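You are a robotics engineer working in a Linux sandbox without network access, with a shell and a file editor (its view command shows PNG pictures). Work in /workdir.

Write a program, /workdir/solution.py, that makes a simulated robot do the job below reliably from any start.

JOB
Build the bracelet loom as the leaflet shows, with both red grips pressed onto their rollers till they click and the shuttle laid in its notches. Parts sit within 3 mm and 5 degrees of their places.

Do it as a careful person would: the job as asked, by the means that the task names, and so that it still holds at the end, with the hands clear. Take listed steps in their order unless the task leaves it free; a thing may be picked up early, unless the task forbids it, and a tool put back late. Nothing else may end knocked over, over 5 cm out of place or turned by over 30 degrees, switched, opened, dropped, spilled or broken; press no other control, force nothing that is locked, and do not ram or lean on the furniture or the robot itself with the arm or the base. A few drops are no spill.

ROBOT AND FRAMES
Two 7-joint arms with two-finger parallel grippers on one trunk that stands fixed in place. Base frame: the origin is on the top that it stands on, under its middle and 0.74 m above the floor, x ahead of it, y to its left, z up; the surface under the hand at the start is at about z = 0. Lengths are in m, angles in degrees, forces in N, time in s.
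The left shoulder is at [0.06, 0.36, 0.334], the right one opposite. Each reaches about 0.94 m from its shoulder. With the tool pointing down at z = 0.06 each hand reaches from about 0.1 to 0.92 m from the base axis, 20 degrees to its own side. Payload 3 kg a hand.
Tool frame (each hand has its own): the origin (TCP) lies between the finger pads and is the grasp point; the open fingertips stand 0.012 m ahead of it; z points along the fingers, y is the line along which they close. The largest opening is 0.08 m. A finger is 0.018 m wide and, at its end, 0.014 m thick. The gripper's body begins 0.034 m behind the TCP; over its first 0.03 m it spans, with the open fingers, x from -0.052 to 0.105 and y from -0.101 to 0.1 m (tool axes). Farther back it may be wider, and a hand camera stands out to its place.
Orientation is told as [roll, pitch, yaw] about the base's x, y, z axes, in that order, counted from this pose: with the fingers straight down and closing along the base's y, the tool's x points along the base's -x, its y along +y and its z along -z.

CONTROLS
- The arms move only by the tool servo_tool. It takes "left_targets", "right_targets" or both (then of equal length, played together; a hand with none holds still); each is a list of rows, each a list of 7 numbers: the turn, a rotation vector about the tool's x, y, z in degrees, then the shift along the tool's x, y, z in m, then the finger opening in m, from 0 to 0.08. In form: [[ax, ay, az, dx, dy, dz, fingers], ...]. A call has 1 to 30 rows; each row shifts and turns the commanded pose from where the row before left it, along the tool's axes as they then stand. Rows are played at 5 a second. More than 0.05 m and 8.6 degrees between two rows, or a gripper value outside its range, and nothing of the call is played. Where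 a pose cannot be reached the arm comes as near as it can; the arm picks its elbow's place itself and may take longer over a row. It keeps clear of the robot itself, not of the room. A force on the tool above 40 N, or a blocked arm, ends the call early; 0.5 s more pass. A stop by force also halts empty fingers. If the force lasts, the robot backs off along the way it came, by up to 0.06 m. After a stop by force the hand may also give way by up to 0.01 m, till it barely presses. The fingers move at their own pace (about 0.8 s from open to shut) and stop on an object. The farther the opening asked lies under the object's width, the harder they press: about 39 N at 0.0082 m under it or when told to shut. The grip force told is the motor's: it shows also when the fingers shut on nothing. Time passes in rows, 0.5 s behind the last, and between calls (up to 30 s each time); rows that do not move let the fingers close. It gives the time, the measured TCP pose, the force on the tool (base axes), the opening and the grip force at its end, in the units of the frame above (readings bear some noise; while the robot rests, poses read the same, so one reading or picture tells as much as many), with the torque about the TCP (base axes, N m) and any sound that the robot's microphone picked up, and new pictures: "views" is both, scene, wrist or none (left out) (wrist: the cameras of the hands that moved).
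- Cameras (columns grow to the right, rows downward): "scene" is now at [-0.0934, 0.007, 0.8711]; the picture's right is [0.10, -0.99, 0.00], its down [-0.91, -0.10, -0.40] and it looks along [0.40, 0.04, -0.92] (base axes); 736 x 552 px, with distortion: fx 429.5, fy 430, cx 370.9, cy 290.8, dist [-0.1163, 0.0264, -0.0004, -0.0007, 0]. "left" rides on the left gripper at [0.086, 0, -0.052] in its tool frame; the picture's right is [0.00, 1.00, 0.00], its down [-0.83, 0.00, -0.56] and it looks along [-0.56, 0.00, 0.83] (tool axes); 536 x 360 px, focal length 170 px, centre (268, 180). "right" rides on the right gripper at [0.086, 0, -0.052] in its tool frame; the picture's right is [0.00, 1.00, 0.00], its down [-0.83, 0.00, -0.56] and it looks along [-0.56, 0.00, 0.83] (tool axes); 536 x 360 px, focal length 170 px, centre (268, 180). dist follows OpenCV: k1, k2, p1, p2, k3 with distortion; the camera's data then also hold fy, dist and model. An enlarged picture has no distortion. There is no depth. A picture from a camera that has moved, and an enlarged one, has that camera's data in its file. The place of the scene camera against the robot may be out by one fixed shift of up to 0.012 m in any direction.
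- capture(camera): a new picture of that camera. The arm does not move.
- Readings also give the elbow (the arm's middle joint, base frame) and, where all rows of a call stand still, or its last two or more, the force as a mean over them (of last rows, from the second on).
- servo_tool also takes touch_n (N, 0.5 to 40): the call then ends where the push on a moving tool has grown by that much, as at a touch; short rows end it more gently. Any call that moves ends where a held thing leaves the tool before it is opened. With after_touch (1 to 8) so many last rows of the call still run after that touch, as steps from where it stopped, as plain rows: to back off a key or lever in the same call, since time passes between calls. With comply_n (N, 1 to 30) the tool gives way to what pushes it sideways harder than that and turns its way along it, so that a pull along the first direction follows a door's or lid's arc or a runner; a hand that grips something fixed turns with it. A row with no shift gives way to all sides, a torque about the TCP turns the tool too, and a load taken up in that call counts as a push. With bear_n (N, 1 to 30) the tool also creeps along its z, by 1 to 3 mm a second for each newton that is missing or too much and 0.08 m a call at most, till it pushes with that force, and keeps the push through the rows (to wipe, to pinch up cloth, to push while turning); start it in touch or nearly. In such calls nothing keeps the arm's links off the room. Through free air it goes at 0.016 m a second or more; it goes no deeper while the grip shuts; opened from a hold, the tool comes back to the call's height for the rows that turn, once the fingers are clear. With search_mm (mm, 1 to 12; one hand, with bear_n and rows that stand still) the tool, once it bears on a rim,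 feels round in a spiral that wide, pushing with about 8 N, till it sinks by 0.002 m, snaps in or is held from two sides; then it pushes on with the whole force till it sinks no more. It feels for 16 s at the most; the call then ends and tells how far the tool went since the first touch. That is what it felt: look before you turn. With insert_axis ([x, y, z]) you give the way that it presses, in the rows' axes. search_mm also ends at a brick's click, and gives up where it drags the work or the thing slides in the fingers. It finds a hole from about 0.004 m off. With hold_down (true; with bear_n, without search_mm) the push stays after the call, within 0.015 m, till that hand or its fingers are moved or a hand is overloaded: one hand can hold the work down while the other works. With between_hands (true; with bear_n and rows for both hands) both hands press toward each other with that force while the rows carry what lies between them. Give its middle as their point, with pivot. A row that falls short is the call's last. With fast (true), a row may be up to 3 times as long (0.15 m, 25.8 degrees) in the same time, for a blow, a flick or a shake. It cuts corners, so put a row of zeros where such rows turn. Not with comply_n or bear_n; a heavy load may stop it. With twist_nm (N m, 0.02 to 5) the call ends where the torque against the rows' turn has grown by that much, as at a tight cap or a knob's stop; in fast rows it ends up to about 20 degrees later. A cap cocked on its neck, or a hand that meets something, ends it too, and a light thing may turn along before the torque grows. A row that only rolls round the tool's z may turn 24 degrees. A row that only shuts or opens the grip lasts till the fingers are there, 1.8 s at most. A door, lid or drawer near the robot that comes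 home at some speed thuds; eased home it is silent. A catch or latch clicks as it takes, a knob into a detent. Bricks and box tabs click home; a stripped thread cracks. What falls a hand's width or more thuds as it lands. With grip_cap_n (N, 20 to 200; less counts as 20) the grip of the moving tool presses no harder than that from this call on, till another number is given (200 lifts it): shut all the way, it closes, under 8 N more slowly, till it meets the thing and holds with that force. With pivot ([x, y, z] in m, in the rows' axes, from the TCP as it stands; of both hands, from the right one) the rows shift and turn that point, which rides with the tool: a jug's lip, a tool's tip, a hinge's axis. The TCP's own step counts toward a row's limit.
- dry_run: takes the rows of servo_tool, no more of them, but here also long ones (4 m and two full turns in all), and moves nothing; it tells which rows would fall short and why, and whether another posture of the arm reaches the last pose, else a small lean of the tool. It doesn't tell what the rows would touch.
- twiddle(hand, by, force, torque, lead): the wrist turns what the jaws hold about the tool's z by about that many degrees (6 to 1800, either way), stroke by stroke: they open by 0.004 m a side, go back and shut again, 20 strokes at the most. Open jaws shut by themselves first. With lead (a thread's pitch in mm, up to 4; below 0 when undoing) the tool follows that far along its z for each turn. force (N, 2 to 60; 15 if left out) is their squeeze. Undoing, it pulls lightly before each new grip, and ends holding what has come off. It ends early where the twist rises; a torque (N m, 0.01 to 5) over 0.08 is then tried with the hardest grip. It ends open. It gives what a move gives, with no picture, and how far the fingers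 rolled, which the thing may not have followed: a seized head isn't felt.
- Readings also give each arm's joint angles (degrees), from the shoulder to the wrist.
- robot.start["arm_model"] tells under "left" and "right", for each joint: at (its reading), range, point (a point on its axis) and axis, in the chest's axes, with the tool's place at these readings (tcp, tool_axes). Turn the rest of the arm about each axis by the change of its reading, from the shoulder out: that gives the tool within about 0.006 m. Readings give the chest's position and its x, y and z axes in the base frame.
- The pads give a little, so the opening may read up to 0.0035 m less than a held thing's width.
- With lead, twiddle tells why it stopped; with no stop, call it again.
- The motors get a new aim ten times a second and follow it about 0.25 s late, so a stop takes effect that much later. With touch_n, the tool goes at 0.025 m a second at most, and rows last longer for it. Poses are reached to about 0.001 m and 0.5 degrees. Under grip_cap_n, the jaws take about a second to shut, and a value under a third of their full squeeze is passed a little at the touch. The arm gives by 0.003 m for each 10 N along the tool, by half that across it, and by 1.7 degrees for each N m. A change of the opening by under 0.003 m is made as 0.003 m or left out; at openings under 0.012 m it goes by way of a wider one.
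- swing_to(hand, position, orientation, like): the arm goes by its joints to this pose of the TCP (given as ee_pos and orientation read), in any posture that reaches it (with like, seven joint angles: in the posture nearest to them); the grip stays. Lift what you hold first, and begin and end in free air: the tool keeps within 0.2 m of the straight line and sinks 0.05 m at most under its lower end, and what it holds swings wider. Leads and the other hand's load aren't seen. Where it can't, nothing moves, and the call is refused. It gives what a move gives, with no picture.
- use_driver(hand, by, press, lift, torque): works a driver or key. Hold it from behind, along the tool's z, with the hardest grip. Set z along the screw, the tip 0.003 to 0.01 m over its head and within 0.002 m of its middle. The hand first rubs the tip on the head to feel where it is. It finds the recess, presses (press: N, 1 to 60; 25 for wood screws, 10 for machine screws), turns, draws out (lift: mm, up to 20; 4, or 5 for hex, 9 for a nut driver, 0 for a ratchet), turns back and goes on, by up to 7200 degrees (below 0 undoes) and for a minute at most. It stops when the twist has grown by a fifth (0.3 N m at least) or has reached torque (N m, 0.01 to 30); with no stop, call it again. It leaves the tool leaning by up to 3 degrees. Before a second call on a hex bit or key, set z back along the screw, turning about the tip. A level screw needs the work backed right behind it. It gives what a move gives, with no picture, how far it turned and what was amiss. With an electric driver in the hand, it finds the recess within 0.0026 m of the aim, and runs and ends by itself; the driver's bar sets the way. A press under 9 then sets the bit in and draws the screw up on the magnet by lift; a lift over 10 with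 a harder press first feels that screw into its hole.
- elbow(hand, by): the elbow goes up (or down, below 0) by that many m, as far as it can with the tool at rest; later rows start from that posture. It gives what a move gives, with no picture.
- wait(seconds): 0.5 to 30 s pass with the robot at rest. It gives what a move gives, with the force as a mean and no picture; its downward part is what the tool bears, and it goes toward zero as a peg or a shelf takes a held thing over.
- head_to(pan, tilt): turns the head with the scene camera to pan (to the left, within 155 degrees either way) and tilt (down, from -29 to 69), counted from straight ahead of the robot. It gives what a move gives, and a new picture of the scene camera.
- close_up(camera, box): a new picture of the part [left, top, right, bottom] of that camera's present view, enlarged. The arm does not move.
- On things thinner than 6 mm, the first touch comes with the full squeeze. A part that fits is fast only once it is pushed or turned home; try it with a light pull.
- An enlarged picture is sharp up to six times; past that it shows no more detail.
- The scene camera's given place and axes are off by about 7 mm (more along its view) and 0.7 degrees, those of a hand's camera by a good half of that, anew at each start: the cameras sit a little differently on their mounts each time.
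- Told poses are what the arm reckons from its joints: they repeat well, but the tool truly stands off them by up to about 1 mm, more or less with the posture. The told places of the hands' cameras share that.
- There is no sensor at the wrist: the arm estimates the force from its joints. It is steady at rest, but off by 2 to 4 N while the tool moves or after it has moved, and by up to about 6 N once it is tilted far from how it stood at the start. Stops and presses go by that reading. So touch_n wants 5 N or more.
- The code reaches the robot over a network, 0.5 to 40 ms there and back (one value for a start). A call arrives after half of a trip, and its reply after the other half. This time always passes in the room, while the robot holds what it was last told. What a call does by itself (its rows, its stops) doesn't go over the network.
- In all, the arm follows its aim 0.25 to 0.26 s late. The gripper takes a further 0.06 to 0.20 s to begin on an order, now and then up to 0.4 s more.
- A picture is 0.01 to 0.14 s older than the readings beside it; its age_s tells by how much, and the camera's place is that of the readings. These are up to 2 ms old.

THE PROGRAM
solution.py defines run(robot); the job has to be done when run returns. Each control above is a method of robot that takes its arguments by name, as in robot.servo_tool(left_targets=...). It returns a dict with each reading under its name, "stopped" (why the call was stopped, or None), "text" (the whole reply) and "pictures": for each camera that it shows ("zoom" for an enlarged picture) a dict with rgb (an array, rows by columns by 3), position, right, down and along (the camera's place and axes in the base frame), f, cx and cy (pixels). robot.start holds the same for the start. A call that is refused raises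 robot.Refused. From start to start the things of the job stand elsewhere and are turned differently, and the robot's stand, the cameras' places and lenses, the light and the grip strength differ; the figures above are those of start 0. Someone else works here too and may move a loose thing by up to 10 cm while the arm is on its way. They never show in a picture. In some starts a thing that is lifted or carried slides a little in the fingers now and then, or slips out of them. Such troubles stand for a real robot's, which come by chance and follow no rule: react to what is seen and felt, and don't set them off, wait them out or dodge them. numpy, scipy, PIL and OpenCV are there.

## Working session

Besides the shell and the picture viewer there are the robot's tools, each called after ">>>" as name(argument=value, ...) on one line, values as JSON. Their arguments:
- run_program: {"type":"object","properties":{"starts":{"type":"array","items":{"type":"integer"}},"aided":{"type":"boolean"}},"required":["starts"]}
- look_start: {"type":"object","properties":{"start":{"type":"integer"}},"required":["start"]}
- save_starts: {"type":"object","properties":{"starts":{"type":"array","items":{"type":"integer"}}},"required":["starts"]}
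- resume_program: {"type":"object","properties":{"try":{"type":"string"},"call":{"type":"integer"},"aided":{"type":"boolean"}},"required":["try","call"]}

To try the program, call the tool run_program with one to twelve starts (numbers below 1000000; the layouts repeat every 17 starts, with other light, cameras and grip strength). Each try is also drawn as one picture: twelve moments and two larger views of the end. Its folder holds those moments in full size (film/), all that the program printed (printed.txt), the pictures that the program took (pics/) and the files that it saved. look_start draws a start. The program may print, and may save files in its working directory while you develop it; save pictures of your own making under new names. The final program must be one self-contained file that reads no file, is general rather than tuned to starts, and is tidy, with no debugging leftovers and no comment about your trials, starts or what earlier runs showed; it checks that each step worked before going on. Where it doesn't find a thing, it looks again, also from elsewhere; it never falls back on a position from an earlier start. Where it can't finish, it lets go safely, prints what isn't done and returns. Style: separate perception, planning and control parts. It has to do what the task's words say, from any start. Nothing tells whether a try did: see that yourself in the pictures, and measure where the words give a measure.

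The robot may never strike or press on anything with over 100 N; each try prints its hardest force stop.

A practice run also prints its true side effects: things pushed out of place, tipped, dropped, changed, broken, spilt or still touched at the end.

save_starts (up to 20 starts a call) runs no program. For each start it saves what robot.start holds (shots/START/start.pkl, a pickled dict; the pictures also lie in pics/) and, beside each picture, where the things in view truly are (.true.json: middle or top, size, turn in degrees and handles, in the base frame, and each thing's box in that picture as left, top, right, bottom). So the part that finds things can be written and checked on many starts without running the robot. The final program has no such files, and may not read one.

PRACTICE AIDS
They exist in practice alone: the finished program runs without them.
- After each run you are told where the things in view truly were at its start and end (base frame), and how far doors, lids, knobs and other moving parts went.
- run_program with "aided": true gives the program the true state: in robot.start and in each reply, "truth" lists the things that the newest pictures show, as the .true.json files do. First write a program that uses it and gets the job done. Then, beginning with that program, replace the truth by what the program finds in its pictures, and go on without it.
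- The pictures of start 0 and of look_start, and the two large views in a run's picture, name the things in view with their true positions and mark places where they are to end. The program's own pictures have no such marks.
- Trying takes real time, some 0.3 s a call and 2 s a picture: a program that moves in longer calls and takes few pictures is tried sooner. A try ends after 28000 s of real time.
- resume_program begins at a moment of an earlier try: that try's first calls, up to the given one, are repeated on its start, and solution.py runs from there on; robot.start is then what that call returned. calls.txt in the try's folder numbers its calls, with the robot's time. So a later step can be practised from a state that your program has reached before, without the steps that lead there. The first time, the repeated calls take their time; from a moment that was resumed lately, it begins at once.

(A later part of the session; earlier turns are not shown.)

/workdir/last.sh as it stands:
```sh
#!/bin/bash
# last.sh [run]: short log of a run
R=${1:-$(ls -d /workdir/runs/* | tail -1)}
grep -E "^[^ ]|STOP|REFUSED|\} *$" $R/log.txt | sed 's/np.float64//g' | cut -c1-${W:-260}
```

```bash
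cd /workdir; sed -n 330,600p dev/p3_planning.py
```

```text
                found.setdefault(key, Pinch(twin @ grasp, pinch.width, pinch.cost + back / 10))
    return list(found.values())


def rooms_among(things, snags=()):
    return {hand: Room(hand, things, snags=snags) for hand in HANDS}


def plan_holds(room, grasps, pose, entry=(0, 0, 0), slack=0.0, limit=np.inf):
    """The easiest way for a hand to hold a part at a pose, and those that cost up to slack more."""
    holds = []
    options = [(grasp.cost + lean_cost(pose @ grasp.pose), grasp)
               for grasp in grasps if is_workable(pose @ grasp.pose)]
    for cost, grasp in sorted(options, key=lambda option: option[0]):
        station = room.station(pose @ grasp.pose, grasp.width, entry) if cost < limit else None
        if station:
            holds.append(Hold(room.hand, grasp, station, cost + station.cost))
            limit = min(limit, holds[-1].cost + slack)
    return [hold for hold in holds if hold.cost <= limit]


def all_holds(rooms, kind, pose, entry=(0, 0, 0), slack=5.0):
    return [hold for room in rooms.values() for hold in plan_holds(room, grasps_of(kind), pose, entry, slack)]


def twin_grasps(kind, grasp):
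    return [Pinch(twin @ grasp.pose, grasp.width, 0) for twin in kind.twins]


@dataclass
class Route:
    """How a part is taken and where it goes next: into its seat, onto the table or to the other hand.

    The cost is that of the whole way to the seat.
    """
    first: Hold
    cost: float
    place: Station = None
    seat: Seat = None
    stage: np.ndarray = None
    handover: "Handover" = None


def plan_carry(rooms, kind, holds, pose, entry=(0, 0, 0), limit=np.inf):
    """Of some holds on a part, the one with which the same hand gets it to a pose most easily."""
    best = None
    for hold in sorted(holds, key=lambda hold: hold.cost):
        grasps = twin_grasps(kind, hold.grasp) if hold.cost < limit else ()
        place = cheapest(plan_holds(rooms[hold.hand], grasps, pose, entry, limit=limit - hold.cost))
        if place:
            limit = hold.cost + place.cost
            best = Route(hold, limit, place.station)
    return best


def free_spots(things, radius, count=3):
    """Places on the table, handy for both arms, with as much room round them as there is."""
    spots = np.array(list(itertools.product(np.arange(0.16, 0.5, 0.02), np.arange(-0.44, 0.45, 0.02), [0])))
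    space = np.min([np.linalg.norm((spots - place)[:, :2], axis=1) - 0.16 for place in SHOULDERS.values()], axis=0)
    for shape, pose in [*things, (TRUNK, np.eye(4))]:
        corners = apply(pose, shape.corners)
        outline = cv2.convexHull(np.float32(corners[:, :2]))
        distances = [-cv2.pointPolygonTest(outline, tuple(spot[:2]), True) for spot in spots]
        space = np.minimum(space, np.array(distances) - 0.03 * (corners[:, 2].max() > 0.045))
    merits = np.where(space > radius + 0.012, np.minimum(space, radius + 0.07) - 0.1 * abs(spots[:, 1]), -np.inf)
    chosen = []
    while len(chosen) < count and merits.max() > -np.inf:
        chosen.append(spots[merits.argmax()])
        merits[np.linalg.norm(spots - chosen[-1], axis=1) < 0.15] = -np.inf
    return chosen


def plan_staging(rooms, kind, holds, onward, keep_off=()):
    """Where to put a held part down so that it can be taken again with one of the onward holds."""
    best = None
    spots = free_spots([*rooms["left"].things, *keep_off], kind.shape.radius)
    for lie, spot, yaw in itertools.product(kind.lies[1 if kind.rest else 0:], spots, turns("z", 8)):
        stage, limit = shift(*spot) @ yaw @ lie, best.cost - 0.3 if best else np.inf
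        there = plan_carry(rooms, kind, holds, moved(stage, MM * UP), limit=limit)
        if there:
            again = plan_carry(rooms, kind, onward, stage, limit=limit - there.cost)
            cost = there.cost + (again.cost if again else DEAD_END_COST)
            best = cheapest([best, replace(there, cost=cost, stage=stage)])
    return best and replace(best, cost=best.cost + REGRASP_COST)


def plan_let_go(room, radius):
    """A posture high over a free spot of the table, or None."""
    spots = free_spots(room.things, radius) or free_spots(room.things, radius / 2)
    choices = (room.free_posture(shift(*spot[:2], radius + 0.08) @ yaw @ FINGERS_DOWN)
               for spot in spots for yaw in turns("z", 4))
    return min((joints for joints in choices if joints is not None), key=discomfort, default=None)


@dataclass
class Handover:
    """The taker's grasp, and for each hand its opening and its posture before they meet."""
    grasp: Pinch
    postures: dict
    cost: float


def sharing_gap(first, second):
    """The clearance between two hands while either one comes to a part that the other holds."""
    def coming(grasp):
        return [solid for back in (0, 0.015, 0.03) for solid in
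                gripper_solids(grasp.pose @ shift(z=-back), min(WIDEST, grasp.width + HANDOVER_SPARE))]

    shut = [gripper_solids(grasp.pose, grasp.width) for grasp in (first, second)]
    least = gap(*shut)
    return least if least < SHARING_GAP else min(least, gap(coming(first), shut[1]), gap(coming(second), shut[0]))


def plan_meeting(things, shape, giver, given, taken):
    """Where in the air two hands can both hold a part with their grasps; or None."""
    taker, grasps = OTHER[giver], {giver: given.pose, OTHER[giver]: taken.pose}
    wrists = [apply(grasps[hand], (0, 0, -0.15)) for hand in HANDS]
    abreast = make_pose(Rotation.align_vectors([(0, 1, 0)], [wrists[0] - wrists[1]])[0].as_matrix(), 0)
    options = []
    for place, yaw, spin in itertools.product(MEETING_PLACES, (0, -30, 30), turns("y", 12)):
        pose = shift(*place) @ turn("z", yaw) @ spin @ abreast @ shift(*-shape.middle)
        choices = [postures(hand, pose @ grasps[hand]) for hand in (giver, taker)]
        if all(len(choice) for choice in choices):
            joints = [choice[discomfort(choice).argmin()] for choice in choices]
            options.append((sum(map(discomfort, joints)) + 10 * (place[2] - 0.15), pose, *joints))
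    for cost, pose, giving, taking in sorted(options, key=lambda option: option[0])[:15]:
        before, after = (nearest_posture(hand, pose @ grasps[hand] @ shift(z=-HANDOVER_STROKE), joints)
                         for hand, joints in ((taker, taking), (giver, giving)))
        if cost > 100 or before is None or after is None:
            continue
        alone = [(Room(giver, things), giving, [(shape, inverse(given.pose))]),
                 (Room(giver, things), after, []), (Room(taker, things), before, [])]
        if (all(room.gripper_gap(joint_frames(room.hand, joints)[-1], WIDEST, load) > 0.025
                and room.arm_gap(joints, WIDEST, load) > 0.02 for room, joints, load in alone)
                and Room(taker, things, giving, given.width).links_gap(taking) > 0.02):
            return Handover(taken, {giver: giving, taker: before}, cost)
    return None


def plan_handover(rooms, kind, holds, onward):
    """How to pass a held part to the other hand so that it has one of the onward holds."""
    def wrist(grasp):
        return apply(grasp.pose, (0, 0, -0.12))

    pairs, routes = [], []
    for hold, place in itertools.product(holds, onward):
        for taken in twin_grasps(kind, place.grasp) if hold.hand != place.hand else ():
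            apart = np.linalg.norm(wrist(hold.grasp) - wrist(taken))
            if apart > 0.16:
                pairs.append((hold.cost + place.cost + 2 * ramp(apart, 0.24, 0.16), hold, taken))
    for cost, hold, taken in sorted(pairs, key=lambda pair: pair[0])[:3000]:
        clearance = sharing_gap(hold.grasp, taken)
        if clearance >= SHARING_GAP:
            meeting = plan_meeting(rooms[hold.hand].things, kind.shape, hold.hand, hold.grasp, taken)
            cost += REGRASP_COST + 2 * ramp(clearance, AMPLE, SHARING_GAP)
            routes.append(meeting and Route(hold, cost + meeting.cost, handover=meeting))
            if len(routes) >= (5 if any(routes) else 15):
                break
    return cheapest(routes)


def plan_route(rooms, holds, seat, loom):
    """The easiest way to a seat for a part that can be held in these ways; or None."""
    kind, goal, entry = seat.kind, loom @ seat.pose, seat.entry(loom)
    route = plan_carry(rooms, kind, holds, goal, entry)
    if holds and (not route or route.cost > REGRASP_COST + 4):
        regrasp = plan_handover if kind.rest else plan_staging
        route = cheapest([route, regrasp(rooms, kind, holds, all_holds(rooms, kind, goal, entry))])
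    return route and replace(route, seat=seat)


def pushing_tools(point, direction):
    """Costs and poses of a tool whose shut fingertips touch a point, to push it in a level direction."""
    tips = np.vstack([apply(pose, shape.pieces[0]) for shape, pose in finger_solids(np.eye(4), 0)])
    for back, aside, roll in itertools.product((5, 15, 30, 45), range(-40, 41, 20), range(0, 360, 90)):
        tool = (turn("z", heading(direction)) @ turn("x", aside) @ turn("y", -back) @ FINGERS_DOWN
                @ turn("z", roll))
        corners = apply(tool, tips)
        foremost = corners[corners @ direction > (corners @ direction).max() - MM]
        cost = abs(back - 20) / 30 + (aside / 35) ** 2 + roll % 180 / 90
        yield cost, moved(tool, point - foremost.mean(axis=0))


@dataclass
class Squeeze:
    """For each hand the station just off an end of a roller and the direction in which it pushes."""
    stations: dict
    directions: dict
    cost: float


def plan_squeezes(rooms, grip, seat):
    """Ways to push a grip toward its seat and the axle's far tip against it, the easiest first."""
    ends = [apply(grip, (GRIP.shape.low[0] - MM, 0, 0)),
            apply(seat @ inverse(GRIP_ON_ROLLER), (AXLE_TAIL * MM, 0, 0))]
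    along, pairs = unit(ends[1] - ends[0]), []
    for hands in (HANDS, HANDS[::-1]):
        directions = dict(zip(hands, (along, -along)))
        options = [[(cost + discomfort(postures(hand, tool)).min(initial=1e3) + rooms[hand].wariness(tool), tool)
                    for cost, tool in pushing_tools(end - STAND_OFF * directions[hand], directions[hand])]
                   for hand, end in zip(hands, ends)]
        pairs += [(a[0] + b[0], dict(zip(hands, (a[1], b[1]))), directions)
                  for a, b in itertools.product(*options) if a[0] + b[0] < 12]
    for cost, tools, directions in sorted(pairs, key=lambda pair: pair[0]):
        left, right = (rooms[hand].station(tools[hand], None) for hand in HANDS)
        if left and right and all(Room("left", [], other, 0).arm_gap(joints, 0) > 0.025
                                  for joints in (left.joints, left.hover_joints)
                                  for other in (right.joints, right.hover_joints)):
            yield Squeeze({"left": left, "right": right}, directions, cost)


def loom_solids(loom, seats):
    return [(BASE.shape, loom), *((seat.kind.shape, loom @ seat.pose) for seat in seats)]


def building_cost(things, loom, limit):
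    """How hard it is to fit the rollers and grips to a loom at a pose; counted up to a limit."""
    cost = 0.0
    seats = [seat for seat in SEATS if seat.kind in (ROLLER, GRIP)]
    for seat in sorted(seats, key=lambda seat: (loom @ seat.pose)[0, 3]):
        before, pose = loom_solids(loom, SEATS[:SEATS.index(seat)]), loom @ seat.pose
        plans = [cheapest(all_holds(rooms_among(things + before), seat.kind, pose, seat.entry(loom), 0))]
        if seat.kind is GRIP and plans[0]:
            rooms = rooms_among([*things, *before, (GRIP.shape, pose)])
            plans.append(next(plan_squeezes(rooms, pose, pose), None))
        cost += sum(plan.cost ** 2 / 2 if plan else 2 * DEAD_END_COST for plan in plans)
        if cost > limit:
            break
    return cost


def in_the_way(solids, start, end):
    """True if something stands where the base would slide from one pose to another."""
    first, *later = ((BASE.shape, between(start, end, share)) for share in (0, 0.35, 0.7, 1))
    return any(gap(later, [solid]) < min(0.01, gap([first], [solid]) - MM) for solid in solids)


@dataclass
class Site:
    """Which way round the loom is built on its base, and where it should stand for the rollers."""
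    start: np.ndarray
    end: np.ndarray
    cost: float


def plan_sites(things, small_parts, base):
    """For each way round the best site; the base is only slid a little, where the arms need room."""
    toward = heading(CLEARING - base[:2, 3])
    slides = [(0, 0, 0), *itertools.product([SLIDE], toward + np.array([0, -30, 30, -60, 60]), (0, -20, 20))]
    for twin in BASE.twins:
        best = Site(base @ twin, base @ twin, np.inf)
        for length, direction, yaw in slides:
            end = moved(best.start @ turn("z", yaw), length * turn("z", direction)[:3, 0])
            cost = 0
            if length:
                if in_the_way([*things, (TRUNK, np.eye(4))], best.start, end):
                    continue
                cost = 4 + abs(yaw) / 20 + 3 * sum(in_the_way([part], best.start, end) for part in small_parts)
            if cost + 1 < best.cost:
                cost += building_cost(things, end, best.cost - cost)
                best = cheapest([best, Site(best.start, end, cost)])
        yield best
```

```bash
cd /workdir; sed -n 1,340p dev/p4_control.py
```

```text
# ======================================================================================
# Control
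# ======================================================================================

STRIDE = 0.03
TOUCH = 7
FIRMEST = 30
HOME = 1.8 * MM
CONVINCING = 0.45
SEARCH_PLACES = ((0.3, -0.5), (0.15, -0.15), (0.42, -0.2), (0.15, 0.15), (0.42, 0.2), (0.3, 0.5))


class Rig:
    """The robot's controls in terms of poses, with its latest readings."""

    def __init__(self, robot):
        self.robot, self.reading = robot, robot.start
        self.aims = {hand: self.tool(hand) for hand in HANDS}
        self.clicks = 0
        self.finger_aims = {hand: min(WIDEST, self.opening(hand)) for hand in HANDS}

    def tool(self, hand):
        rotation = Rotation.from_euler("xyz", self.reading[f"{hand}_orientation"], degrees=True)
        return make_pose(rotation.as_matrix(), self.reading[f"{hand}_ee_pos"]) @ FINGERS_DOWN

    def joints(self, hand):
        return np.array(self.reading[f"{hand}_joint angles"])

    def opening(self, hand):
        return self.reading[f"{hand}_finger_gap"]

    def force(self, hand):
        return np.array(self.reading[f"{hand}_force"])

    def state(self):
        return RobotState(*({hand: read(hand) for hand in HANDS}
                            for read in (self.joints, self.tool, self.opening)))

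    def _call(self, control, **arguments):
        try:
            reply = getattr(self.robot, control)(**arguments)
        except self.robot.Refused as refusal:
            raise Setback(f"{control} was refused: {refusal}") from refusal
        if "left_ee_pos" in reply:
            self.reading = reply
        self.clicks += any(word in str(reply.get("heard")) for word in ("snap", "click"))
        return reply

    def picture(self, camera, window=None):
        if window is None:
            return self._call("capture", camera=camera)["pictures"][camera]
        return self._call("close_up", camera=camera, box=window)["pictures"]["zoom"]

    def rest(self):
        self._call("wait", seconds=0.5)

    def _rows(self, hand, poses):
        twists = [to_twist(inverse(a) @ b) for a, b in itertools.pairwise([self.aims[hand], *poses])]
        return [[*np.degrees(twist[3:]).tolist(), *twist[:3].tolist(), float(self.finger_aims[hand])]
                for twist in twists]

    def _steps(self, hand, poses, stride):
        steps = []
        for start, end in itertools.pairwise([self.aims[hand], *poses]):
            distance, angle = separation(start, end)
            count = 1 + int(max(distance / stride, angle / 7))
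            steps += [between(start, end, (k + 1) / count) for k in range(count)]
        return steps

    def play(self, hand, *poses, stride=STRIDE, **options):
        """Moves a tool in straight lines through poses; returns why it stopped early, if it did."""
        steps = self._steps(hand, poses, stride)
        for first in range(0, len(steps), 30):
            rows = {f"{hand}_targets": self._rows(hand, steps[first:first + 30])}
            stopped = self._call("servo_tool", **rows, **options)["stopped"]
            strayed = separation(self.tool(hand), steps[first:first + 30][-1])[0] > 0.012
            if stopped or strayed or "bear_n" in options:
                self.aims[hand] = self.tool(hand)
            else:
                self.aims[hand] = steps[first:first + 30][-1]
            if stopped or strayed and "bear_n" not in options:
                return stopped or "out of reach"
        return None

    def nudge(self, offsets, count=1):
        """Shifts both tools at once in a number of rows and lets them come to rest."""
        rows = {}
        for hand, offset in offsets.items():
            steps = [moved(self.aims[hand], offset * min(1, k / count)) for k in range(1, count + 3)]
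            rows[f"{hand}_targets"], self.aims[hand] = self._rows(hand, steps), steps[-1]
        stopped = self._call("servo_tool", **rows)["stopped"]
        if stopped:
            self.aims = self.state().tools
        return stopped

    def glide(self, hand, *poses, **options):
        """Moves through free air."""
        stopped = self.play(hand, *poses, **options)
        if stopped:
            raise Snag(f"the {hand} hand was stopped: {stopped}")

    def settle(self, hand, pose):
        """Brings a tool to rest at a pose in free air, as exactly as the joints allow."""
        self.glide(hand, pose, pose, pose)
        for _ in range(2):
            distance, angle = separation(self.tool(hand), pose)
            if distance < 1.0 * MM and angle < 0.6:
                break
            self.aims[hand] = between(self.aims[hand], self.tool(hand), 0.6)
            self.glide(hand, pose, pose)

    def fingers(self, hand, opening):
        """Opens or shuts the fingers and waits until they stand still."""
        if opening == self.finger_aims[hand]:
            return
        self.finger_aims[hand] = opening
        for _ in range(3):
            before = self.opening(hand)
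            self.play(hand, self.aims[hand], self.aims[hand])
            if min(abs(self.opening(hand) - width) for width in (before, opening)) < 0.5 * MM:
                return

    def swing(self, hand, joints):
        """Turns the joints evenly to a posture; where that is refused, leads the tool the same way."""
        tool = joint_frames(hand, joints)[-1]
        angles = Rotation.from_matrix((tool @ FINGERS_DOWN)[:3, :3]).as_euler("xyz", degrees=True)
        try:
            reply = self._call("swing_to", hand=hand, position=tool[:3, 3].tolist(),
                               orientation=angles.tolist(), like=joints.tolist())
        except Setback:
            count = int(np.abs(joints - self.joints(hand)).max() / 6) + 3
            way = np.linspace(self.joints(hand), joints, count)[1:]
            self.glide(hand, *(joint_frames(hand, step)[-1] for step in way))
            return
        self.aims[hand] = self.tool(hand) if reply["stopped"] else tool
        if reply["stopped"]:
            raise Snag(f"the {hand} arm was stopped: {reply['stopped']}")


class Arms:
    """Moves the arms about without touching anything."""

    def __init__(self, rig, world):
        self.rig, self.world = rig, world

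    def things(self, hand, *without):
        tools = self.rig.state().tools
        return [(body.shape, body.pose(tools))
                for body in self.world.bodies(self.world.held(hand), *without)]

    def room(self, hand, *without, other_joints=None):
        """The room of an arm, with the other arm where it is now unless its joints are given."""
        other = OTHER[hand]
        other_joints = self.rig.joints(other) if other_joints is None else other_joints
        return Room(hand, self.things(hand, *without), other_joints, self.rig.opening(other))

    def rooms(self, *without):
        """The room of each arm while the other one is parked."""
        held = [self.world.held(hand) for hand in HANDS]
        things = [(body.shape, body.pose()) for body in self.world.bodies(*held, *without)]
        return rooms_among(things, self.world.snags)

    def _way(self, hand, joints, other_joints, effort):
        rig, part = self.rig, self.world.held(hand)
        if np.abs(rig.joints(hand) - joints).max() < (8 if joints is PARKED else 0.5):
            return []
        load = [(part.shape, self.world.in_hand(hand))] if part else []
        room = self.room(hand, other_joints=other_joints)
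        return room.path(rig.joints(hand), joints, rig.opening(hand), load, effort)

    def _swings(self, goals):
        """Swings that bring the arms to their goals one after the other, in either order; or None."""
        for effort, order in itertools.product((1, 2, 3), itertools.permutations(goals)):
            joints, swings = dict(self.rig.state().joints), []
            for hand in order:
                way = self._way(hand, goals[hand], joints[OTHER[hand]], effort)
                if way is None:
                    break
                joints[hand] = goals[hand]
                swings += [(hand, stop) for stop in way]
            else:
                return swings
        return None

    def travel(self, goals):
        """Brings one arm or both to their postures."""
        swings = self._swings(goals)
        if swings is None and any(joints is not PARKED for joints in goals.values()):
            self.park()
            swings = self._swings(goals)
        if swings is None:
            raise Snag("the arms have no clear way")
        for hand, joints in swings:
            self.rig.swing(hand, joints)

    def send(self, hand, joints):
        """Brings one arm to a posture, with the other one out of its way."""
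        self.travel({OTHER[hand]: PARKED, hand: joints})

    def park(self):
        self.travel({hand: PARKED for hand in HANDS})

    def rise(self, hand, height, **options):
        tool = self.rig.aims[hand]
        if tool[2, 3] < height:
            self.rig.play(hand, moved(tool, UP * (height - tool[2, 3])), **options)


class Lookout:
    """Takes pictures and keeps the world up to date with them."""

    def __init__(self, rig, arms, world):
        self.rig, self.arms, self.world = rig, arms, world
        self.pictures = dict(rig.reading["pictures"])
        self.casts = {camera: table_chroma(shot["rgb"]) for camera, shot in self.pictures.items()}
        self.mounts = {camera: Correction() for camera in self.pictures}

    def view(self, camera, points=None):
        """A new picture, enlarged round some points if they are given."""
        window, state, mount = None, self.rig.state(), self.mounts[camera]
        if points is not None:
            pose = told_pose(self.pictures[camera], camera, state) @ mount.local
            window = window_round(self.pictures[camera], apply(inverse(pose), points))
        return View(self.rig.picture(camera, window), camera, mount, self.casts[camera], state)

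    def views_of(self, points, asides, hands=HANDS):
        """Pictures of some points from each hand's camera, from one side for each aside."""
        views = []
        for hand in hands:
            for joints in plan_looks(self.arms.rooms()[hand], points.mean(axis=0), asides):
                if not self.world.held(hand):
                    self.arms.send(hand, joints)
                    self.rig.rest()
                    views.append(self.view(hand, points))
        return views

    def find_leaflet(self, view):
        search = ColourSearch(view, LEAFLET, [])
        hits = [search.best_turn(view.project(np.array([x, y, 0.13])), 35, np.eye(4), (-98, -90, -82))
                for x in (0.5, 0.6) for y in np.linspace(-0.3, 0.3, 5)]
        boards = [Body(LEAFLET.shape, pose) for _, pose in hits]
        for board in boards:
            fit([view], [board], {board: (20, 20, 6, 0.5, 0.5, 5)}, reaches=COARSE + FINE[:1])
        return max(boards, key=lambda board: agreement([view], [board]))

    def calibrate(self):
        """Finds the base, and from its edges how each camera sits on its mount."""
        world, scene = self.world, self.view("scene")
        for mount in self.mounts.values():
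            mount.local = np.eye(4)
        hits = ColourSearch(scene, BASE, []).candidates()
        if not hits:
            raise Setback("the base is not in view")
        world.furniture = [self.find_leaflet(scene), Body(UNSURVEYED, np.eye(4))]
        base = Body(BASE.shape, hits[0][1])
        around = padded(BASE.shape, base.local, 0.035)
        views = self.views_of(around, (-0.12, 0.12, 0))
        self.arms.park()
        spreads = {base: (20, 20, 0.01, 0.01, 0.01, 5), **{self.mounts[h]: HAND_MOUNT for h in HANDS}}
        fit(views, [base], spreads, reaches=(30 * MM, *COARSE, *FINE[:2]))
        fit(views, [base], {**spreads, **{view.play: ARM_PLAY for view in views}})
        scene = self.view("scene", around)
        _, seen = ColourSearch(scene, BASE, []).slide(base.local, int(0.045 * scene.scale(around[0])))
        scene.mount.local = inverse(scene.told) @ moved(scene.pose(), (base.local - seen)[:3, 3])
        fit([scene], [base], {scene.mount: SCENE_MOUNT})
        scores = [agreement([view], [base]) for view in views + [scene]]
        log("cal", np.array(scores), tw(base.local), {c: tw(m.local) for c, m in self.mounts.items()})
        if len(views) < 4 or min(scores) < CONVINCING:
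            raise Setback("the cameras do not agree on the base")
        world.base, world.furniture = base, [self.find_leaflet(self.view("scene"))]

    def anchor_scene_camera(self):
        """Trues the scene camera on the outermost parts, as the hands' cameras have them."""
        world, anchors = self.world, [self.world.base]
        self.scan("scene")
        for hand, outermost in zip(HANDS, (max, min)) if world.loose() else ():
            part = outermost(world.loose(), key=lambda part: part.local[1, 3])
            if self.views_of(padded(part.shape, part.local, 0.02), (0,), [hand]):
                self.confirm(part, hand)
                anchors.append(part)
        self.arms.park()
        views = [self.view("scene", padded(body.shape, body.local, 0.02)) for body in anchors]
        spreads = {self.mounts["scene"]: SCENE_MOUNT} | dict.fromkeys(anchors, (0.3,) * 6)
        fit(views, anchors, spreads, world.bodies(), COARSE[1:] + FINE)
        log("anchored", tw(self.mounts["scene"].local), agreement(views, anchors, world.bodies()))
        world.parts, world.rests = [], []

    def find_loom(self):
        """Makes sure of where the loom stands; returns a view of it."""
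        world, known = self.world, self.world.base.local

        def trial(pose, reaches):
            view, world.base.local = self.view("scene", padded(BASE.shape, pose, 0.06)), pose
            return world.fit_loom([view], reaches), world.base.local, view

        trials = [trial(known, FINE)]
        if trials[0][0] < 0.7:
            for _, pose in ColourSearch(self.view("scene"), BASE, world.loose()).candidates(0.2)[:1]:
                trials += [trial(pose @ twin, COARSE + FINE) for twin in BASE.twins]
        score, pose, view = max(trials, key=lambda found: found[0] + 0.1 * (found is trials[0]))
        log("scene loom", [round(float(t[0]), 2) for t in trials], tw(inverse(known) @ pose))
        world.base.local = levelled(pose if score > CONVINCING else known)
        return view

    def check_seats(self, view):
        """Takes a closer look at each seated part that a view does not bear out."""
        for part in self.world.seated():
            self.inspect(part, [view])

    def inspect(self, part, views):
        """Checks that a part sits in its seat, in doubt from more sides; if not, it is loose again."""
        world, seat = self.world, part.seat
        score, pose = world.fit_seated(views, part)
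        log("INSPECT", seat.name, [v.camera for v in views], round(score, 2), tw(inverse(world.base.local @ seat.pose) @ pose))
        if len(views) > 1: show(views, [part], world)
        if score < CONVINCING or not sits_in(seat, inverse(world.base.local) @ pose):
            views = self.views_of(padded(part.shape, part.pose(), 0.04), (0, 0))
            self.arms.park()
            score, pose = world.fit_seated(views, part)
            log("EXAMINE", seat.name, round(score, 2), tw(inverse(world.base.local @ seat.pose) @ pose))
            show(views, [part], world)
        world.lay(part, pose)
        if score < CONVINCING:
            world.forget(part)
        if score < CONVINCING or not part.seat:
            raise Setback(f"the {seat.name} is not in its seat")

    def scan(self, camera):
        """Forgets the loose parts that have gone from their places and looks for the missing ones."""
        world, overview = self.world, self.view(camera)
        for part in world.loose() if camera == "scene" else ():
            if ColourSearch(overview, part.kind, world.bodies(part, *world.rests)).is_gone(part.local):
                log("gone", part.kind.name)
                world.forget(part)
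        for kind in world.missing():
            others = world.bodies(*world.rests)
            for _, pose in ColourSearch(overview, kind, others).candidates()[:3]:
                close = self.view(camera, padded(kind.shape, pose, 0.02))
```

```bash
cd /workdir; sed -n 340,650p dev/p4_control.py; cat dev/offline.py dev/sub.py dev/t_plan.py emb.py
```

```text
                close = self.view(camera, padded(kind.shape, pose, 0.02))
                score, pose = world.identify(close, kind, apply(pose, kind.shape.middle), 0.012, others)
                log("found", kind.name, round(score, 2), tw(pose))
                if score > CONVINCING:
                    world.add(Part(kind, pose))
                    break

    def search(self):
        """Looks over the table with the hands' cameras for as long as a part is missing."""
        for x, y in SEARCH_PLACES:
            for hand in HANDS if y > 0 else HANDS[::-1]:
                looks = plan_looks(self.arms.rooms()[hand], np.array([x, y, 0]), (0,), 0.3)
                if looks and self.world.missing() and not self.world.held(hand):
                    self.arms.send(hand, looks[0])
                    self.rig.rest()
                    self.scan(hand)
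                    break

    def survey(self):
        """Brings the world up to date with the arms out of the way."""
        self.arms.park()
        self.check_seats(self.find_loom())
        self.scan("scene")
        if self.world.missing():
            self.search()

    def confirm(self, part, hand):
        """Measures a loose part anew with a hand's camera."""
        world, kind, view = self.world, part.kind, self.view(hand, padded(part.shape, part.local, 0.025))
        score, pose = world.try_lying(view, kind, part.local, world.bodies(part))
        log("confirm", part.kind.name, round(score, 2), tw(inverse(part.local) @ pose))
        if score < 0.7:
            middle = apply(part.local, part.shape.middle)
            other_score, other_pose = world.identify(view, kind, middle, 0.02, world.bodies(part, *world.rests))
            log("identified", round(other_score, 2), tw(inverse(part.local) @ nearest_twin(kind, other_pose, part.local)))
            if other_score > score + 0.1:
                score, pose = other_score, nearest_twin(kind, other_pose, part.local)
        part.local = pose
        show([view], [part], world)
        if score < CONVINCING:
            world.forget(part)
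            raise Setback(f"the {kind.name} is not where it was")

    def measure_hold(self, hand, views=None):
        """Measures how a part sits in a hand; False if the pictures do not show it there."""
        world, part = self.world, self.world.held(hand)
        views = views or [self.view(hand, padded(part.shape, part.pose(self.rig.state().tools), 0.025))]
        score = world.fit_held(views, hand)
        show(views, [part, world.base, *world.seated()], world)
        return score > CONVINCING

    def measure_loom(self, cameras, points=None):
        """Measures where the loom stands, as the first camera has it; returns the views."""
        world, known = self.world, self.world.base.local
        views = [self.view(camera, points) for camera in cameras]
        for reaches in (FINE, COARSE + FINE):
            score = world.fit_loom(views, reaches)
            log("loom", round(score, 2), "base", tw(inverse(levelled(known)) @ world.base.local), "play", tw(views[-1].play.local))
            if score > CONVINCING:
                return views
            world.base.local = known
        raise Setback("the loom is not where it was")


class Hands:
    """What the hands do with the parts."""

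    def __init__(self, rig, arms, eyes, world):
        self.rig, self.arms, self.eyes, self.world = rig, arms, eyes, world

    def is_empty(self, hand):
        return self.rig.opening(hand) < 2.5 * MM

    @contextlib.contextmanager
    def _working_at(self, stations):
        """Notes the hands' stations if the work there meets a snag, unless a part has slipped out."""
        try:
            yield
        except Snag:
            if not any(self.world.held(hand) and self.is_empty(hand) for hand in HANDS):
                self.world.snags += [(hand, station.tool) for hand, station in stations.items()]
            raise

    def _close_on(self, hand, tool, width):
        """Goes the last stretch to a tool pose and shuts the fingers on something of a width."""
        rig = self.rig
        rig.glide(hand, tool, touch_n=TOUCH)
        rig.settle(hand, tool)
        miss = to_twist(inverse(tool) @ rig.tool(hand)) * (1, 0, 1, 0, 1, 0)
        rig.fingers(hand, 0)
        if abs(rig.opening(hand) + MM - width) > 3.5 * MM:
            raise Snag(f"the {hand} fingers did not close on the part")
        return tool @ from_twist(miss)

    def _release(self, hand, opening):
        rig = self.rig
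        rig.fingers(hand, opening)
        rig.glide(hand, moved(rig.aims[hand], HOVER * UP), stride=0.015)

    def take(self, part, hold):
        rig, hand, grasp = self.rig, hold.hand, hold.grasp
        with self._working_at({hand: hold.station}):
            rig.fingers(hand, hold.station.opening)
            self.arms.send(hand, hold.station.hover_joints)
            rig.rest()
            for height in (0.035, 0.033):
                self.eyes.confirm(part, hand)
                distance, angle = separation(part.local @ grasp.pose, hold.station.tool)
                if distance > 7 * MM or angle > 7:
                    raise Setback(f"the {part.kind.name} has been moved")
                rig.settle(hand, moved(part.local @ grasp.pose, height * UP))
            tool = self._close_on(hand, part.local @ grasp.pose, grasp.width)
            aim = rig.aims[hand]
            if rig.play(hand, moved(aim, 0.02 * UP), touch_n=2 * TOUCH):
                rig.play(hand, aim, touch_n=TOUCH)
                raise Snag(f"the {part.kind.name} does not come along")
            self.world.grab(hand, part, inverse(tool) @ part.local, grasp.width)
            rig.glide(hand, moved(aim, HOVER * UP), stride=0.012)

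    def put_down(self, hand, station, pose):
        rig = self.rig
        with self._working_at({hand: station}):
            self.arms.send(hand, station.hover_joints)
            rig.rest()
            self.eyes.measure_hold(hand)
            part = self.world.held(hand)
            tool = self._tool_for(hand, pose, station)
            rig.settle(hand, moved(tool, 0.012 * UP))
            rig.play(hand, moved(rig.aims[hand], -0.02 * UP), stride=MM, touch_n=TOUCH)
            log("put", tw(inverse(tool) @ rig.tool(hand)))
            self.world.lay(part, pose)
            self._release(hand, station.opening)

    def let_go(self, hand):
        """Lays whatever a hand holds on a free spot of the table, by touch alone."""
        rig, part = self.rig, self.world.held(hand)
        joints = plan_let_go(self.arms.rooms()[hand], part.shape.radius)
        if joints is None:
            raise Setback(f"there is no room to put the {part.kind.name} down")
        self.arms.send(hand, joints)
        rig.play(hand, moved(rig.aims[hand], -rig.aims[hand][2, 3] * UP), stride=3 * MM, touch_n=TOUCH)
        self.world.forget(part)
        self._release(hand, WIDEST)

    def hand_over(self, giver, plan):
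        rig, world, taker, part = self.rig, self.world, OTHER[giver], self.world.held(giver)
        planned = world.in_hand(giver)
        rig.fingers(taker, min(WIDEST, plan.grasp.width + HANDOVER_SPARE))
        self.arms.travel(plan.postures)
        rig.rest()
        seen = self.eyes.measure_hold(giver)
        if not seen or separation(planned @ plan.grasp.pose, world.in_hand(giver) @ plan.grasp.pose)[0] > 4 * MM:
            raise Setback(f"the {part.kind.name} has slid in the fingers")
        pose, leaver = part.pose(rig.state().tools), taker
        try:
            tool = self._close_on(taker, pose @ plan.grasp.pose, plan.grasp.width)
            world.grab(taker, part, inverse(tool) @ pose, plan.grasp.width)
            leaver = giver
        finally:
            rig.fingers(leaver, rig.finger_aims[leaver] or min(WIDEST, rig.opening(leaver) + HANDOVER_SPARE))
            rig.play(leaver, rig.aims[leaver] @ shift(z=-HANDOVER_STROKE), stride=0.012)

    def _tool_for(self, hand, pose, station):
        """The tool pose that puts the held part at a pose, if that is still near the planned one."""
        in_hand, kind = self.world.in_hand(hand), self.world.held(hand).kind
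        tool = nearest_twin(kind, pose, station.tool @ in_hand) @ inverse(in_hand)
        distance, angle = separation(tool, station.tool)
        if distance > 7 * MM or angle > 4:
            raise Setback(f"the {kind.name} has slid in the fingers or its place has moved")
        return tool

    def _watcher(self, hand, seat, station):
        """A posture in which the other hand's camera watches the work, else the parked one."""
        loom = self.world.base.local
        rooms = [self.arms.room(OTHER[hand], self.world.held(hand), other_joints=joints)
                 for joints in (station.joints, station.hover_joints)]
        outside = -seat.depth * seat.way_in(loom)
        points = apply(loom @ seat.pose, seat.kind.shape.probes) + outside
        joints = plan_watch(rooms, points, moved(station.tool, outside))
        return PARKED if joints is None else joints

    def _poise(self, hand, seat, station, cameras):
        """Lines the held part up just outside its seat; returns the tool's pose once it is in."""
        rig, world, part = self.rig, self.world, self.world.held(hand)
        for clearance in (0.012, 0.003, 0.002):
            poses = world.base.local @ seat.pose, part.pose(rig.state().tools)
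            points = np.vstack([padded(part.shape, pose, 0.03) for pose in poses])
            if not self.eyes.measure_hold(hand, self.eyes.measure_loom(cameras, points)):
                raise Setback(f"the {part.kind.name} is not seen in the hand")
            tool = self._tool_for(hand, world.base.local @ seat.pose, station)
            outside = moved(tool, -(seat.depth + clearance) * seat.way_in(world.base.local))
            if separation(rig.aims[hand], outside)[0] > 5 * MM:
                rig.glide(hand, outside, touch_n=1.5 * TOUCH)
            rig.settle(hand, outside)
        return tool

    def _feel_in(self, hand, tool):
        """Lowers the held part until it bears, feeling for the way in; True if it got home."""
        rig = self.rig

        def left():
            return rig.tool(hand)[2, 3] - tool[2, 3]

        for _ in range(3):
            before = left()
            rig.play(hand, moved(rig.aims[hand], -(before + 3.5 * MM) * UP), stride=2 * MM, touch_n=TOUCH)
            log("felt", round(left() * 1000, 2), tw(inverse(tool) @ rig.tool(hand)))
            if left() > HOME and not self.is_empty(hand):
                rig.play(hand, rig.aims[hand], rig.aims[hand], bear_n=10, search_mm=3,
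                         insert_axis=(-rig.aims[hand][2, :3]).tolist())
                log("searched", round(left() * 1000, 2), tw(inverse(tool) @ rig.tool(hand)))
            if left() < HOME or left() > before - MM or self.is_empty(hand):
                break
        return left() < HOME

    def _slip_on(self, hand, seat, tool, cameras):
        """Slides a held grip onto its axle; True if it went on rather than shoved the loom."""
        rig, world, loom = self.rig, self.world, self.world.base.local
        direction = seat.way_in(loom)
        stroke = (tool - rig.tool(hand))[:3, 3] @ direction - 1.5 * MM
        rig.play(hand, moved(rig.aims[hand], stroke * direction), stride=2 * MM, touch_n=TOUCH)
        self.eyes.measure_loom(cameras, padded(GRIP.shape, loom @ seat.pose, 0.05))
        miss = world.held(hand).pose(rig.state().tools) - world.base.local @ seat.pose
        log("slipped", miss[:3, 3] @ loom[:3, :3] * 1000)
        return np.linalg.norm(miss[:3, 3]) < 4.5 * MM

    def insert(self, hand, seat, station):
        rig, world, part = self.rig, self.world, self.world.held(hand)
        watcher, is_in = self._watcher(hand, seat, station), False
        cameras = [hand] if watcher is PARKED else [hand, OTHER[hand]]
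        with self._working_at({hand: station}):
            rig.fingers(OTHER[hand], WIDEST)
            self.arms.travel({hand: station.hover_joints, OTHER[hand]: watcher})
            rig.rest()
            tool = self._poise(hand, seat, station, cameras)
            outside = moved(rig.aims[hand], -0.01 * seat.way_in(world.base.local))
            try:
                is_in = self._slip_on(hand, seat, tool, cameras) if seat.kind is GRIP else self._feel_in(hand, tool)
            finally:
                if not is_in:
                    rig.play(hand, outside, touch_n=2 * TOUCH)
            if not is_in:
                raise Snag(f"the {seat.name} does not go in")
        world.lay(part, world.base.local @ seat.pose)
        self._release(hand, station.opening)
        rig.rest()
        self.eyes.inspect(part, self.eyes.measure_loom(cameras, padded(part.shape, part.pose(), 0.03)))

    def squeeze(self, grip, plan):
        """Presses a grip home with one hand while the other bears against the axle's far end."""
        rig, world, loom, ready = self.rig, self.world, self.world.base.local, {}
        roller = padded(ROLLER.shape, loom @ grip.seat.pose @ inverse(GRIP_ON_ROLLER), 0.05)
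        with self._working_at(plan.stations):
            for hand in HANDS:
                rig.fingers(hand, 0)
            self.arms.travel({hand: station.hover_joints for hand, station in plan.stations.items()})
            rig.rest()
            for hand, station in plan.stations.items():
                self.eyes.measure_loom([hand, OTHER[hand]], roller)
                ready[hand] = world.base.local @ inverse(loom) @ station.tool
            for hand in HANDS:
                rig.glide(hand, moved(ready[hand], 0.05 * UP), ready[hand], touch_n=TOUCH)
                rig.settle(hand, ready[hand])
            grip.clicked = self._press_together(ready, plan.directions)
            rig.nudge({hand: HOVER * UP for hand in HANDS}, 5)
            world.lay(grip, world.base.local @ grip.seat.pose)
            if not grip.clicked:
                raise Snag(f"the {grip.seat.name} did not click")

    def _press_together(self, starts, directions):
        """Closes both hands in evenly, until there is a click, and draws them back; True if it came."""
        rig = self.rig
        clicks, aims, stride = rig.clicks, dict(rig.aims), STAND_OFF - MM
        for _ in range(25):
            gone = {hand: (rig.tool(hand) - starts[hand])[:3, 3] for hand in HANDS}
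            closed = np.mean([gone[hand] @ directions[hand] for hand in HANDS])
            stopped = rig.nudge({hand: stride * direction + 0.5 * (closed * direction - gone[hand])
                                 for hand, direction in directions.items()})
            force, stride = -np.mean([rig.force(hand) @ directions[hand] for hand in HANDS]), MM
            log("squeeze", round(closed * 1000, 1), round(force, 1), [(gone[h] @ self.world.base.local[:3, :3] * 1000).round(1).tolist() for h in HANDS])
            if rig.clicks > clicks or stopped or force > FIRMEST:
                break
        rig.nudge({hand: (aims[hand] - rig.aims[hand])[:3, 3] + closed * direction
                   for hand, direction in directions.items()}, 5)
        rig.nudge({hand: (aims[hand] - rig.aims[hand])[:3, 3] for hand in HANDS}, 3)
        return rig.clicks > clicks

    def slide_loom(self, side, route, end):
        """Takes the loom by a side and slides it over the table to a pose."""
        rig, world, hold = self.rig, self.world, route.first
        hand, held_at = hold.hand, side.local @ hold.grasp.pose
        with self._working_at({hand: hold.station}):
            rig.fingers(hand, hold.station.opening)
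            self.arms.send(hand, hold.station.hover_joints)
            rig.rest()
            self.eyes.measure_loom([hand])
            rig.glide(hand, moved(world.base.local @ held_at, 0.04 * UP))
            self._close_on(hand, world.base.local @ held_at, hold.grasp.width)
            start, before = levelled(world.base.local), rig.tool(hand)
            steps = [moved(between(start, end, share) @ inverse(start) @ rig.aims[hand], MM * UP)
                     for share in np.linspace(0, 1, 25)]
            stopped = rig.play(hand, *steps, touch_n=3 * TOUCH)
            rig.play(hand, moved(rig.aims[hand], -4 * MM * UP), stride=MM, touch_n=TOUCH)
            world.base.local = levelled(rig.tool(hand) @ inverse(before) @ start)
            self._release(hand, route.place.opening)
            if stopped:
                raise Snag("the loom does not slide")
exec(open('/workdir/dev/common.py').read())
def log(*a): print(*a)
def show(*a): pass
_N=[0,0]
_s=open('/workdir/dev/zdebug.py').read(); exec(_s[_s.index('def restore'):_s.index('#END')] if '#END' in _s else _s[_s.index('def restore'):])
class Fake:
    def __init__(s): s.start=pickle.load(open('/workdir/shots/0/start.pkl','rb'))
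def builder(ck,**joints):
    b=Builder(Fake()); restore(b,pickle.load(open(ck,'rb')))
    for h in HANDS: setq(b,h,joints.get(h,PARKED))
    return b
def setq(b,h,q):
    T=joint_frames(h,q)[-1]; r=b.rig.reading
    r[h+'_joint angles']=list(q); r[h+'_ee_pos']=T[:3,3]; r[h+'_orientation']=Rotation.from_matrix((T@FINGERS_DOWN)[:3,:3]).as_euler('xyz',degrees=True)
def sub(p,*pairs):
    import glob
    p,=glob.glob('/workdir/dev/'+p+'*.py'); s=open(p).read()
    for a,b in zip(pairs[::2],pairs[1::2]):
        assert s.count(a)==1,(p,a,s.count(a))
        s=s.replace(a,b)
    open(p,'w').write(s)
def block(p,start,end,new):
    import glob
    p,=glob.glob('/workdir/dev/'+p+'*.py'); s=open(p).read()
    assert s.count(start)==1,(start,s.count(start))
    i=s.index(start); j=s.index(end,i+1) if end else len(s)
    open(p,'w').write(s[:i]+new+s[j:])
exec(open('dev/common.py').read())
def layout(s):
    parts=[]; fixed=[]
    for t in truth_of(s):
        n=t['name'].split()[-1]; T=shift(*t['centre'][:2])@turn('z',t['yaw'])
        if n=='base': base=T
        elif n=='leaflet': fixed.append((LEAFLET.shape,T@shift(y=-.0965)))
        elif n!='rest':
            k={k.name:k for k in(SIDE,ROLLER,GRIP,COMB,HEDDLE,SHUTTLE)}[n]
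            if k is ROLLER: T=T@turn('z',-90)@shift(x=-.0075)
            parts.append([k,T@k.lies[0]])
            if k.rest: fixed.append((k.rest,parts[-1][1]))
    return base,parts,fixed
if __name__=='__main__':
  for s in map(int,sys.argv[1:]):
    base,parts,fixed=layout(s); t0=time.time()
    sites=list(plan_sites(fixed+[(k.shape,T) for k,T in parts if k in(COMB,HEDDLE)],[(k.shape,T) for k,T in parts if not k.rest],base))
    print(s,f"{time.time()-t0:.0f}s",[(round(float(x.cost),1),tw(inverse(x.start)@x.end)[[0,1,5]].round().tolist()) for x in sites])
    for site in sites:
        base,parts,fixed=layout(s); L=site.end; out=[]; t0=time.time(); done=[]
        for se in SEATS:
                k=se.kind; p=next((p for p in parts if p[0] is k and id(p) not in done),None)
                if p is None: continue
                done.append(id(p))
                things=fixed+[(BASE.shape,L)]+[(q[0].shape,q[1]) for q in parts if q is not p]
                rooms=rooms_among(things)
                tr=plan_route(rooms,all_holds(rooms,k,p[1]),se,L)
                o=k.name[:2]+(f":{tr.first.hand[0]}{tr.cost:.1f}" if tr else ':XXX')
                if tr and lean(tr.first.station.tool)>1: o+=f"/{lean(tr.first.station.tool):.0f}"
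                if tr: o+='S'*(tr.stage is not None)+'H'*bool(tr.handover)
                out.append(o); p[1]=L@se.pose
        print('  ',f"{heading(-L[:3,1]):.0f} {time.time()-t0:.0f}s",' '.join(out[2:]),flush=True)
import sys,base64,zlib
print("import base64 as _b64, zlib as _zl\nCK=_pk.loads(_zl.decompress(_b64.b64decode(%r)))\n"%base64.b64encode(zlib.compress(open(sys.argv[1],'rb').read())).decode(),file=open('/workdir/dev/ck.py','w'))
```

```bash
cd /workdir; cat dev/common.py; ls runs/024_start14 | head -80; W=200 ./last.sh | grep -vE "^track|INSPECT|^loom|^squeeze|^found" | tail -40
```

```text
import pickle,json,time,sys,glob,os
for f in sorted(glob.glob('/workdir/dev/p[0-9]*.py')): exec(compile(open(f).read(),f,'exec'))
from PIL import Image
np.set_printoptions(suppress=True,linewidth=200,precision=3)
def tw(T): t=to_twist(T); return np.r_[t[:3]*1000,np.degrees(t[3:])].round(2)
def overlay(view,bodies,others=(),s=2,reach=0.001):
    im=cv2.resize(view.image.clip(0,255).astype('u1'),None,fx=s,fy=s,interpolation=cv2.INTER_CUBIC)
    for e in visible_edges([view],bodies,others):
        e.scan(reach); o,sc=e.match(np.zeros(len(e.points)))
        for p,c,r in zip(e.pixels,sc,e.rim):
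            cv2.circle(im,tuple((((p+.5)*s-.5)*4).round().astype(int).tolist()),3,((0,255,0) if r else (0,255,255)) if c>.25 else (255,0,0) if r else (255,128,0),-1,cv2.LINE_AA,2)
    return im
def grid(ims,cols,out='/tmp/a.png'):
    h=max(i.shape[0] for i in ims); w=max(i.shape[1] for i in ims); rows=-(-len(ims)//cols)
    W=np.zeros((h*rows,w*cols,3),'u1')
    for k,i in enumerate(ims): W[k//cols*h:k//cols*h+i.shape[0],k%cols*w:k%cols*w+i.shape[1]]=i
    Image.fromarray(W).save(out)
def state_of(st):
    return RobotState({h:np.array(st[h+'_joint angles']) for h in HANDS},{h:make_pose(Rotation.from_euler('xyz',st[h+'_orientation'],degrees=True).as_matrix(),st[h+'_ee_pos'])@FINGERS_DOWN for h in HANDS},{h:st[h+'_finger_gap'] for h in HANDS})
def truth_of(s):
    T={}
    for c in ['scene','left','right']:
        for t in json.load(open(f'/workdir/shots/{s}/pics/000_{c}.true.json'))['things']: T[(t['name'],tuple(t['centre']))]=t
    return list(T.values())
def load_views(run):
    out={}
    with open(run+'/views.pkl','rb') as f:
        while True:
            try: i,p,cam,m,cast,st=pickle.load(f)
            except EOFError: break
            out[i]=(p,cam,m,cast,st)
    return out
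def mkview(rec,mounts=None):
    p,cam,m,cast,st=rec; p=dict(p,rgb=cv2.imdecode(p['rgb'],1))
    v=View(p,cam,mounts[cam] if mounts else Frame(m),cast,RobotState(**st)); v.camera=cam; return v
calls.txt
ck106.pkl
ck148.pkl
ck188.pkl
ck229.pkl
ck258.pkl
ck302.pkl
ck335.pkl
ck338.pkl
ck341.pkl
ck344.pkl
ck347.pkl
ck350.pkl
ck63.pkl
film
film.png
log.txt
o022.jpg
o024.jpg
o040.jpg
o041.jpg
o042.jpg
o043.jpg
o044.jpg
o045.jpg
o046.jpg
o047.jpg
o048.jpg
o049.jpg
o050.jpg
o053.jpg
o054.jpg
o055.jpg
o056.jpg
o057.jpg
o058.jpg
o059.jpg
o060.jpg
o061.jpg
o062.jpg
o063.jpg
o066.jpg
o067.jpg
o068.jpg
o069.jpg
o070.jpg
o071.jpg
o072.jpg
o073.jpg
o074.jpg
o075.jpg
o076.jpg
o079.jpg
o080.jpg
o081.jpg
o082.jpg
o083.jpg
o084.jpg
o085.jpg
o086.jpg
o087.jpg
o088.jpg
o089.jpg
o092.jpg
o093.jpg
o094.jpg
o095.jpg
o098.jpg
o099.jpg
o100.jpg
o101.jpg
o102.jpg
o103.jpg
o104.jpg
o105.jpg
o106.jpg
o109.jpg
o110.jpg
pics
printed.txt
deliver roller left (0.2, 'lean', 0, '')
  #220 t311.8 servo_tool left 20 {'touch_n': 7} [0.295, -0.0501, 0.0589] [0.1, -0.2, 0.6] F [-0.9, -1.1, 1.1] M [0.03, -0.27, -0.13] g 0.0255  STOP stopped in row 20 (left hand): touch 
felt -0.14 [-0.43 -0.34  0.14 -0.03 -0.03  0.13]
scene loom [0.91] [ 0.07 -0.51 -0.57  0.   -0.05 -0.05]
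CHECKPOINT 229 cpu 82
===== right grip left 12.9 lean 35
confirm grip 0.79 [ 0.    0.73 -0.53 -0.41  0.    0.  ]
confirm grip 0.77 [ 0.   -0.16 -0.35  1.15  0.   -0.  ]
deliver grip left (10.0, 'lean', 55, 'stage')
  #252 t376.3 servo_tool left 21 {'touch_n': 7} [0.3086, -0.3692, 0.0192] [0.2, 55.3, 135.2] F [-1.1, -1.0, 1.8] M [0.22, 0.02, 0.12] g 0.0321  STOP stopped in row 18 (left hand): touch 
put [-0.56  0.   -0.43 -0.02  0.06 -0.14]
scene loom [0.91] [-0.05  0.06  0.08  0.   -0.   -0.01]
CHECKPOINT 258 cpu 107
===== right grip left 1.1 lean 0
confirm grip 0.9 [-0.64 -0.44  0.    0.    0.    0.19]
confirm grip 0.92 [-0.32  0.18  0.    0.    0.    0.01]
deliver grip left (0.0, 'lean', 0, '')
slipped [ 0.113 -1.814 -0.457]
scene loom [0.91] [ 0.66  0.2  -0.15 -0.01 -0.08 -0.11]
CHECKPOINT 302 cpu 119
===== squeeze right grip 1.3
  #327 t481.4 servo_tool left 3  [0.3798, 0.1612, 0.0636] [-0.2, 29.3, 1.0] F [15.0, -0.2, -0.7] M [-0.04, 0.19, -0.17] g 0.0   {'heard': 'snap'}
scene loom [0.9] [-0.2   0.22 -0.57 -0.03 -0.07 -0.22]
CHECKPOINT 335 cpu 124
SETBACK no grip can be taken
scene loom [0.9] [ 0.    0.   -0.06  0.01  0.01  0.  ]
CHECKPOINT 338 cpu 127
SETBACK no grip can be taken
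scene loom [0.91] [-0.02 -0.01 -0.04  0.    0.   -0.  ]
CHECKPOINT 341 cpu 130
SETBACK no grip can be taken
scene loom [0.9] [-0.02 -0.04 -0.08 -0.    0.01 -0.  ]
CHECKPOINT 344 cpu 133
SETBACK no grip can be taken
scene loom [0.9] [-0.01 -0.02 -0.06  0.01  0.    0.  ]
CHECKPOINT 347 cpu 136
SETBACK no grip can be taken
scene loom [0.9] [-0.02 -0.01 -0.04  0.    0.01 -0.01]
CHECKPOINT 350 cpu 139
SETBACK no grip can be taken
```

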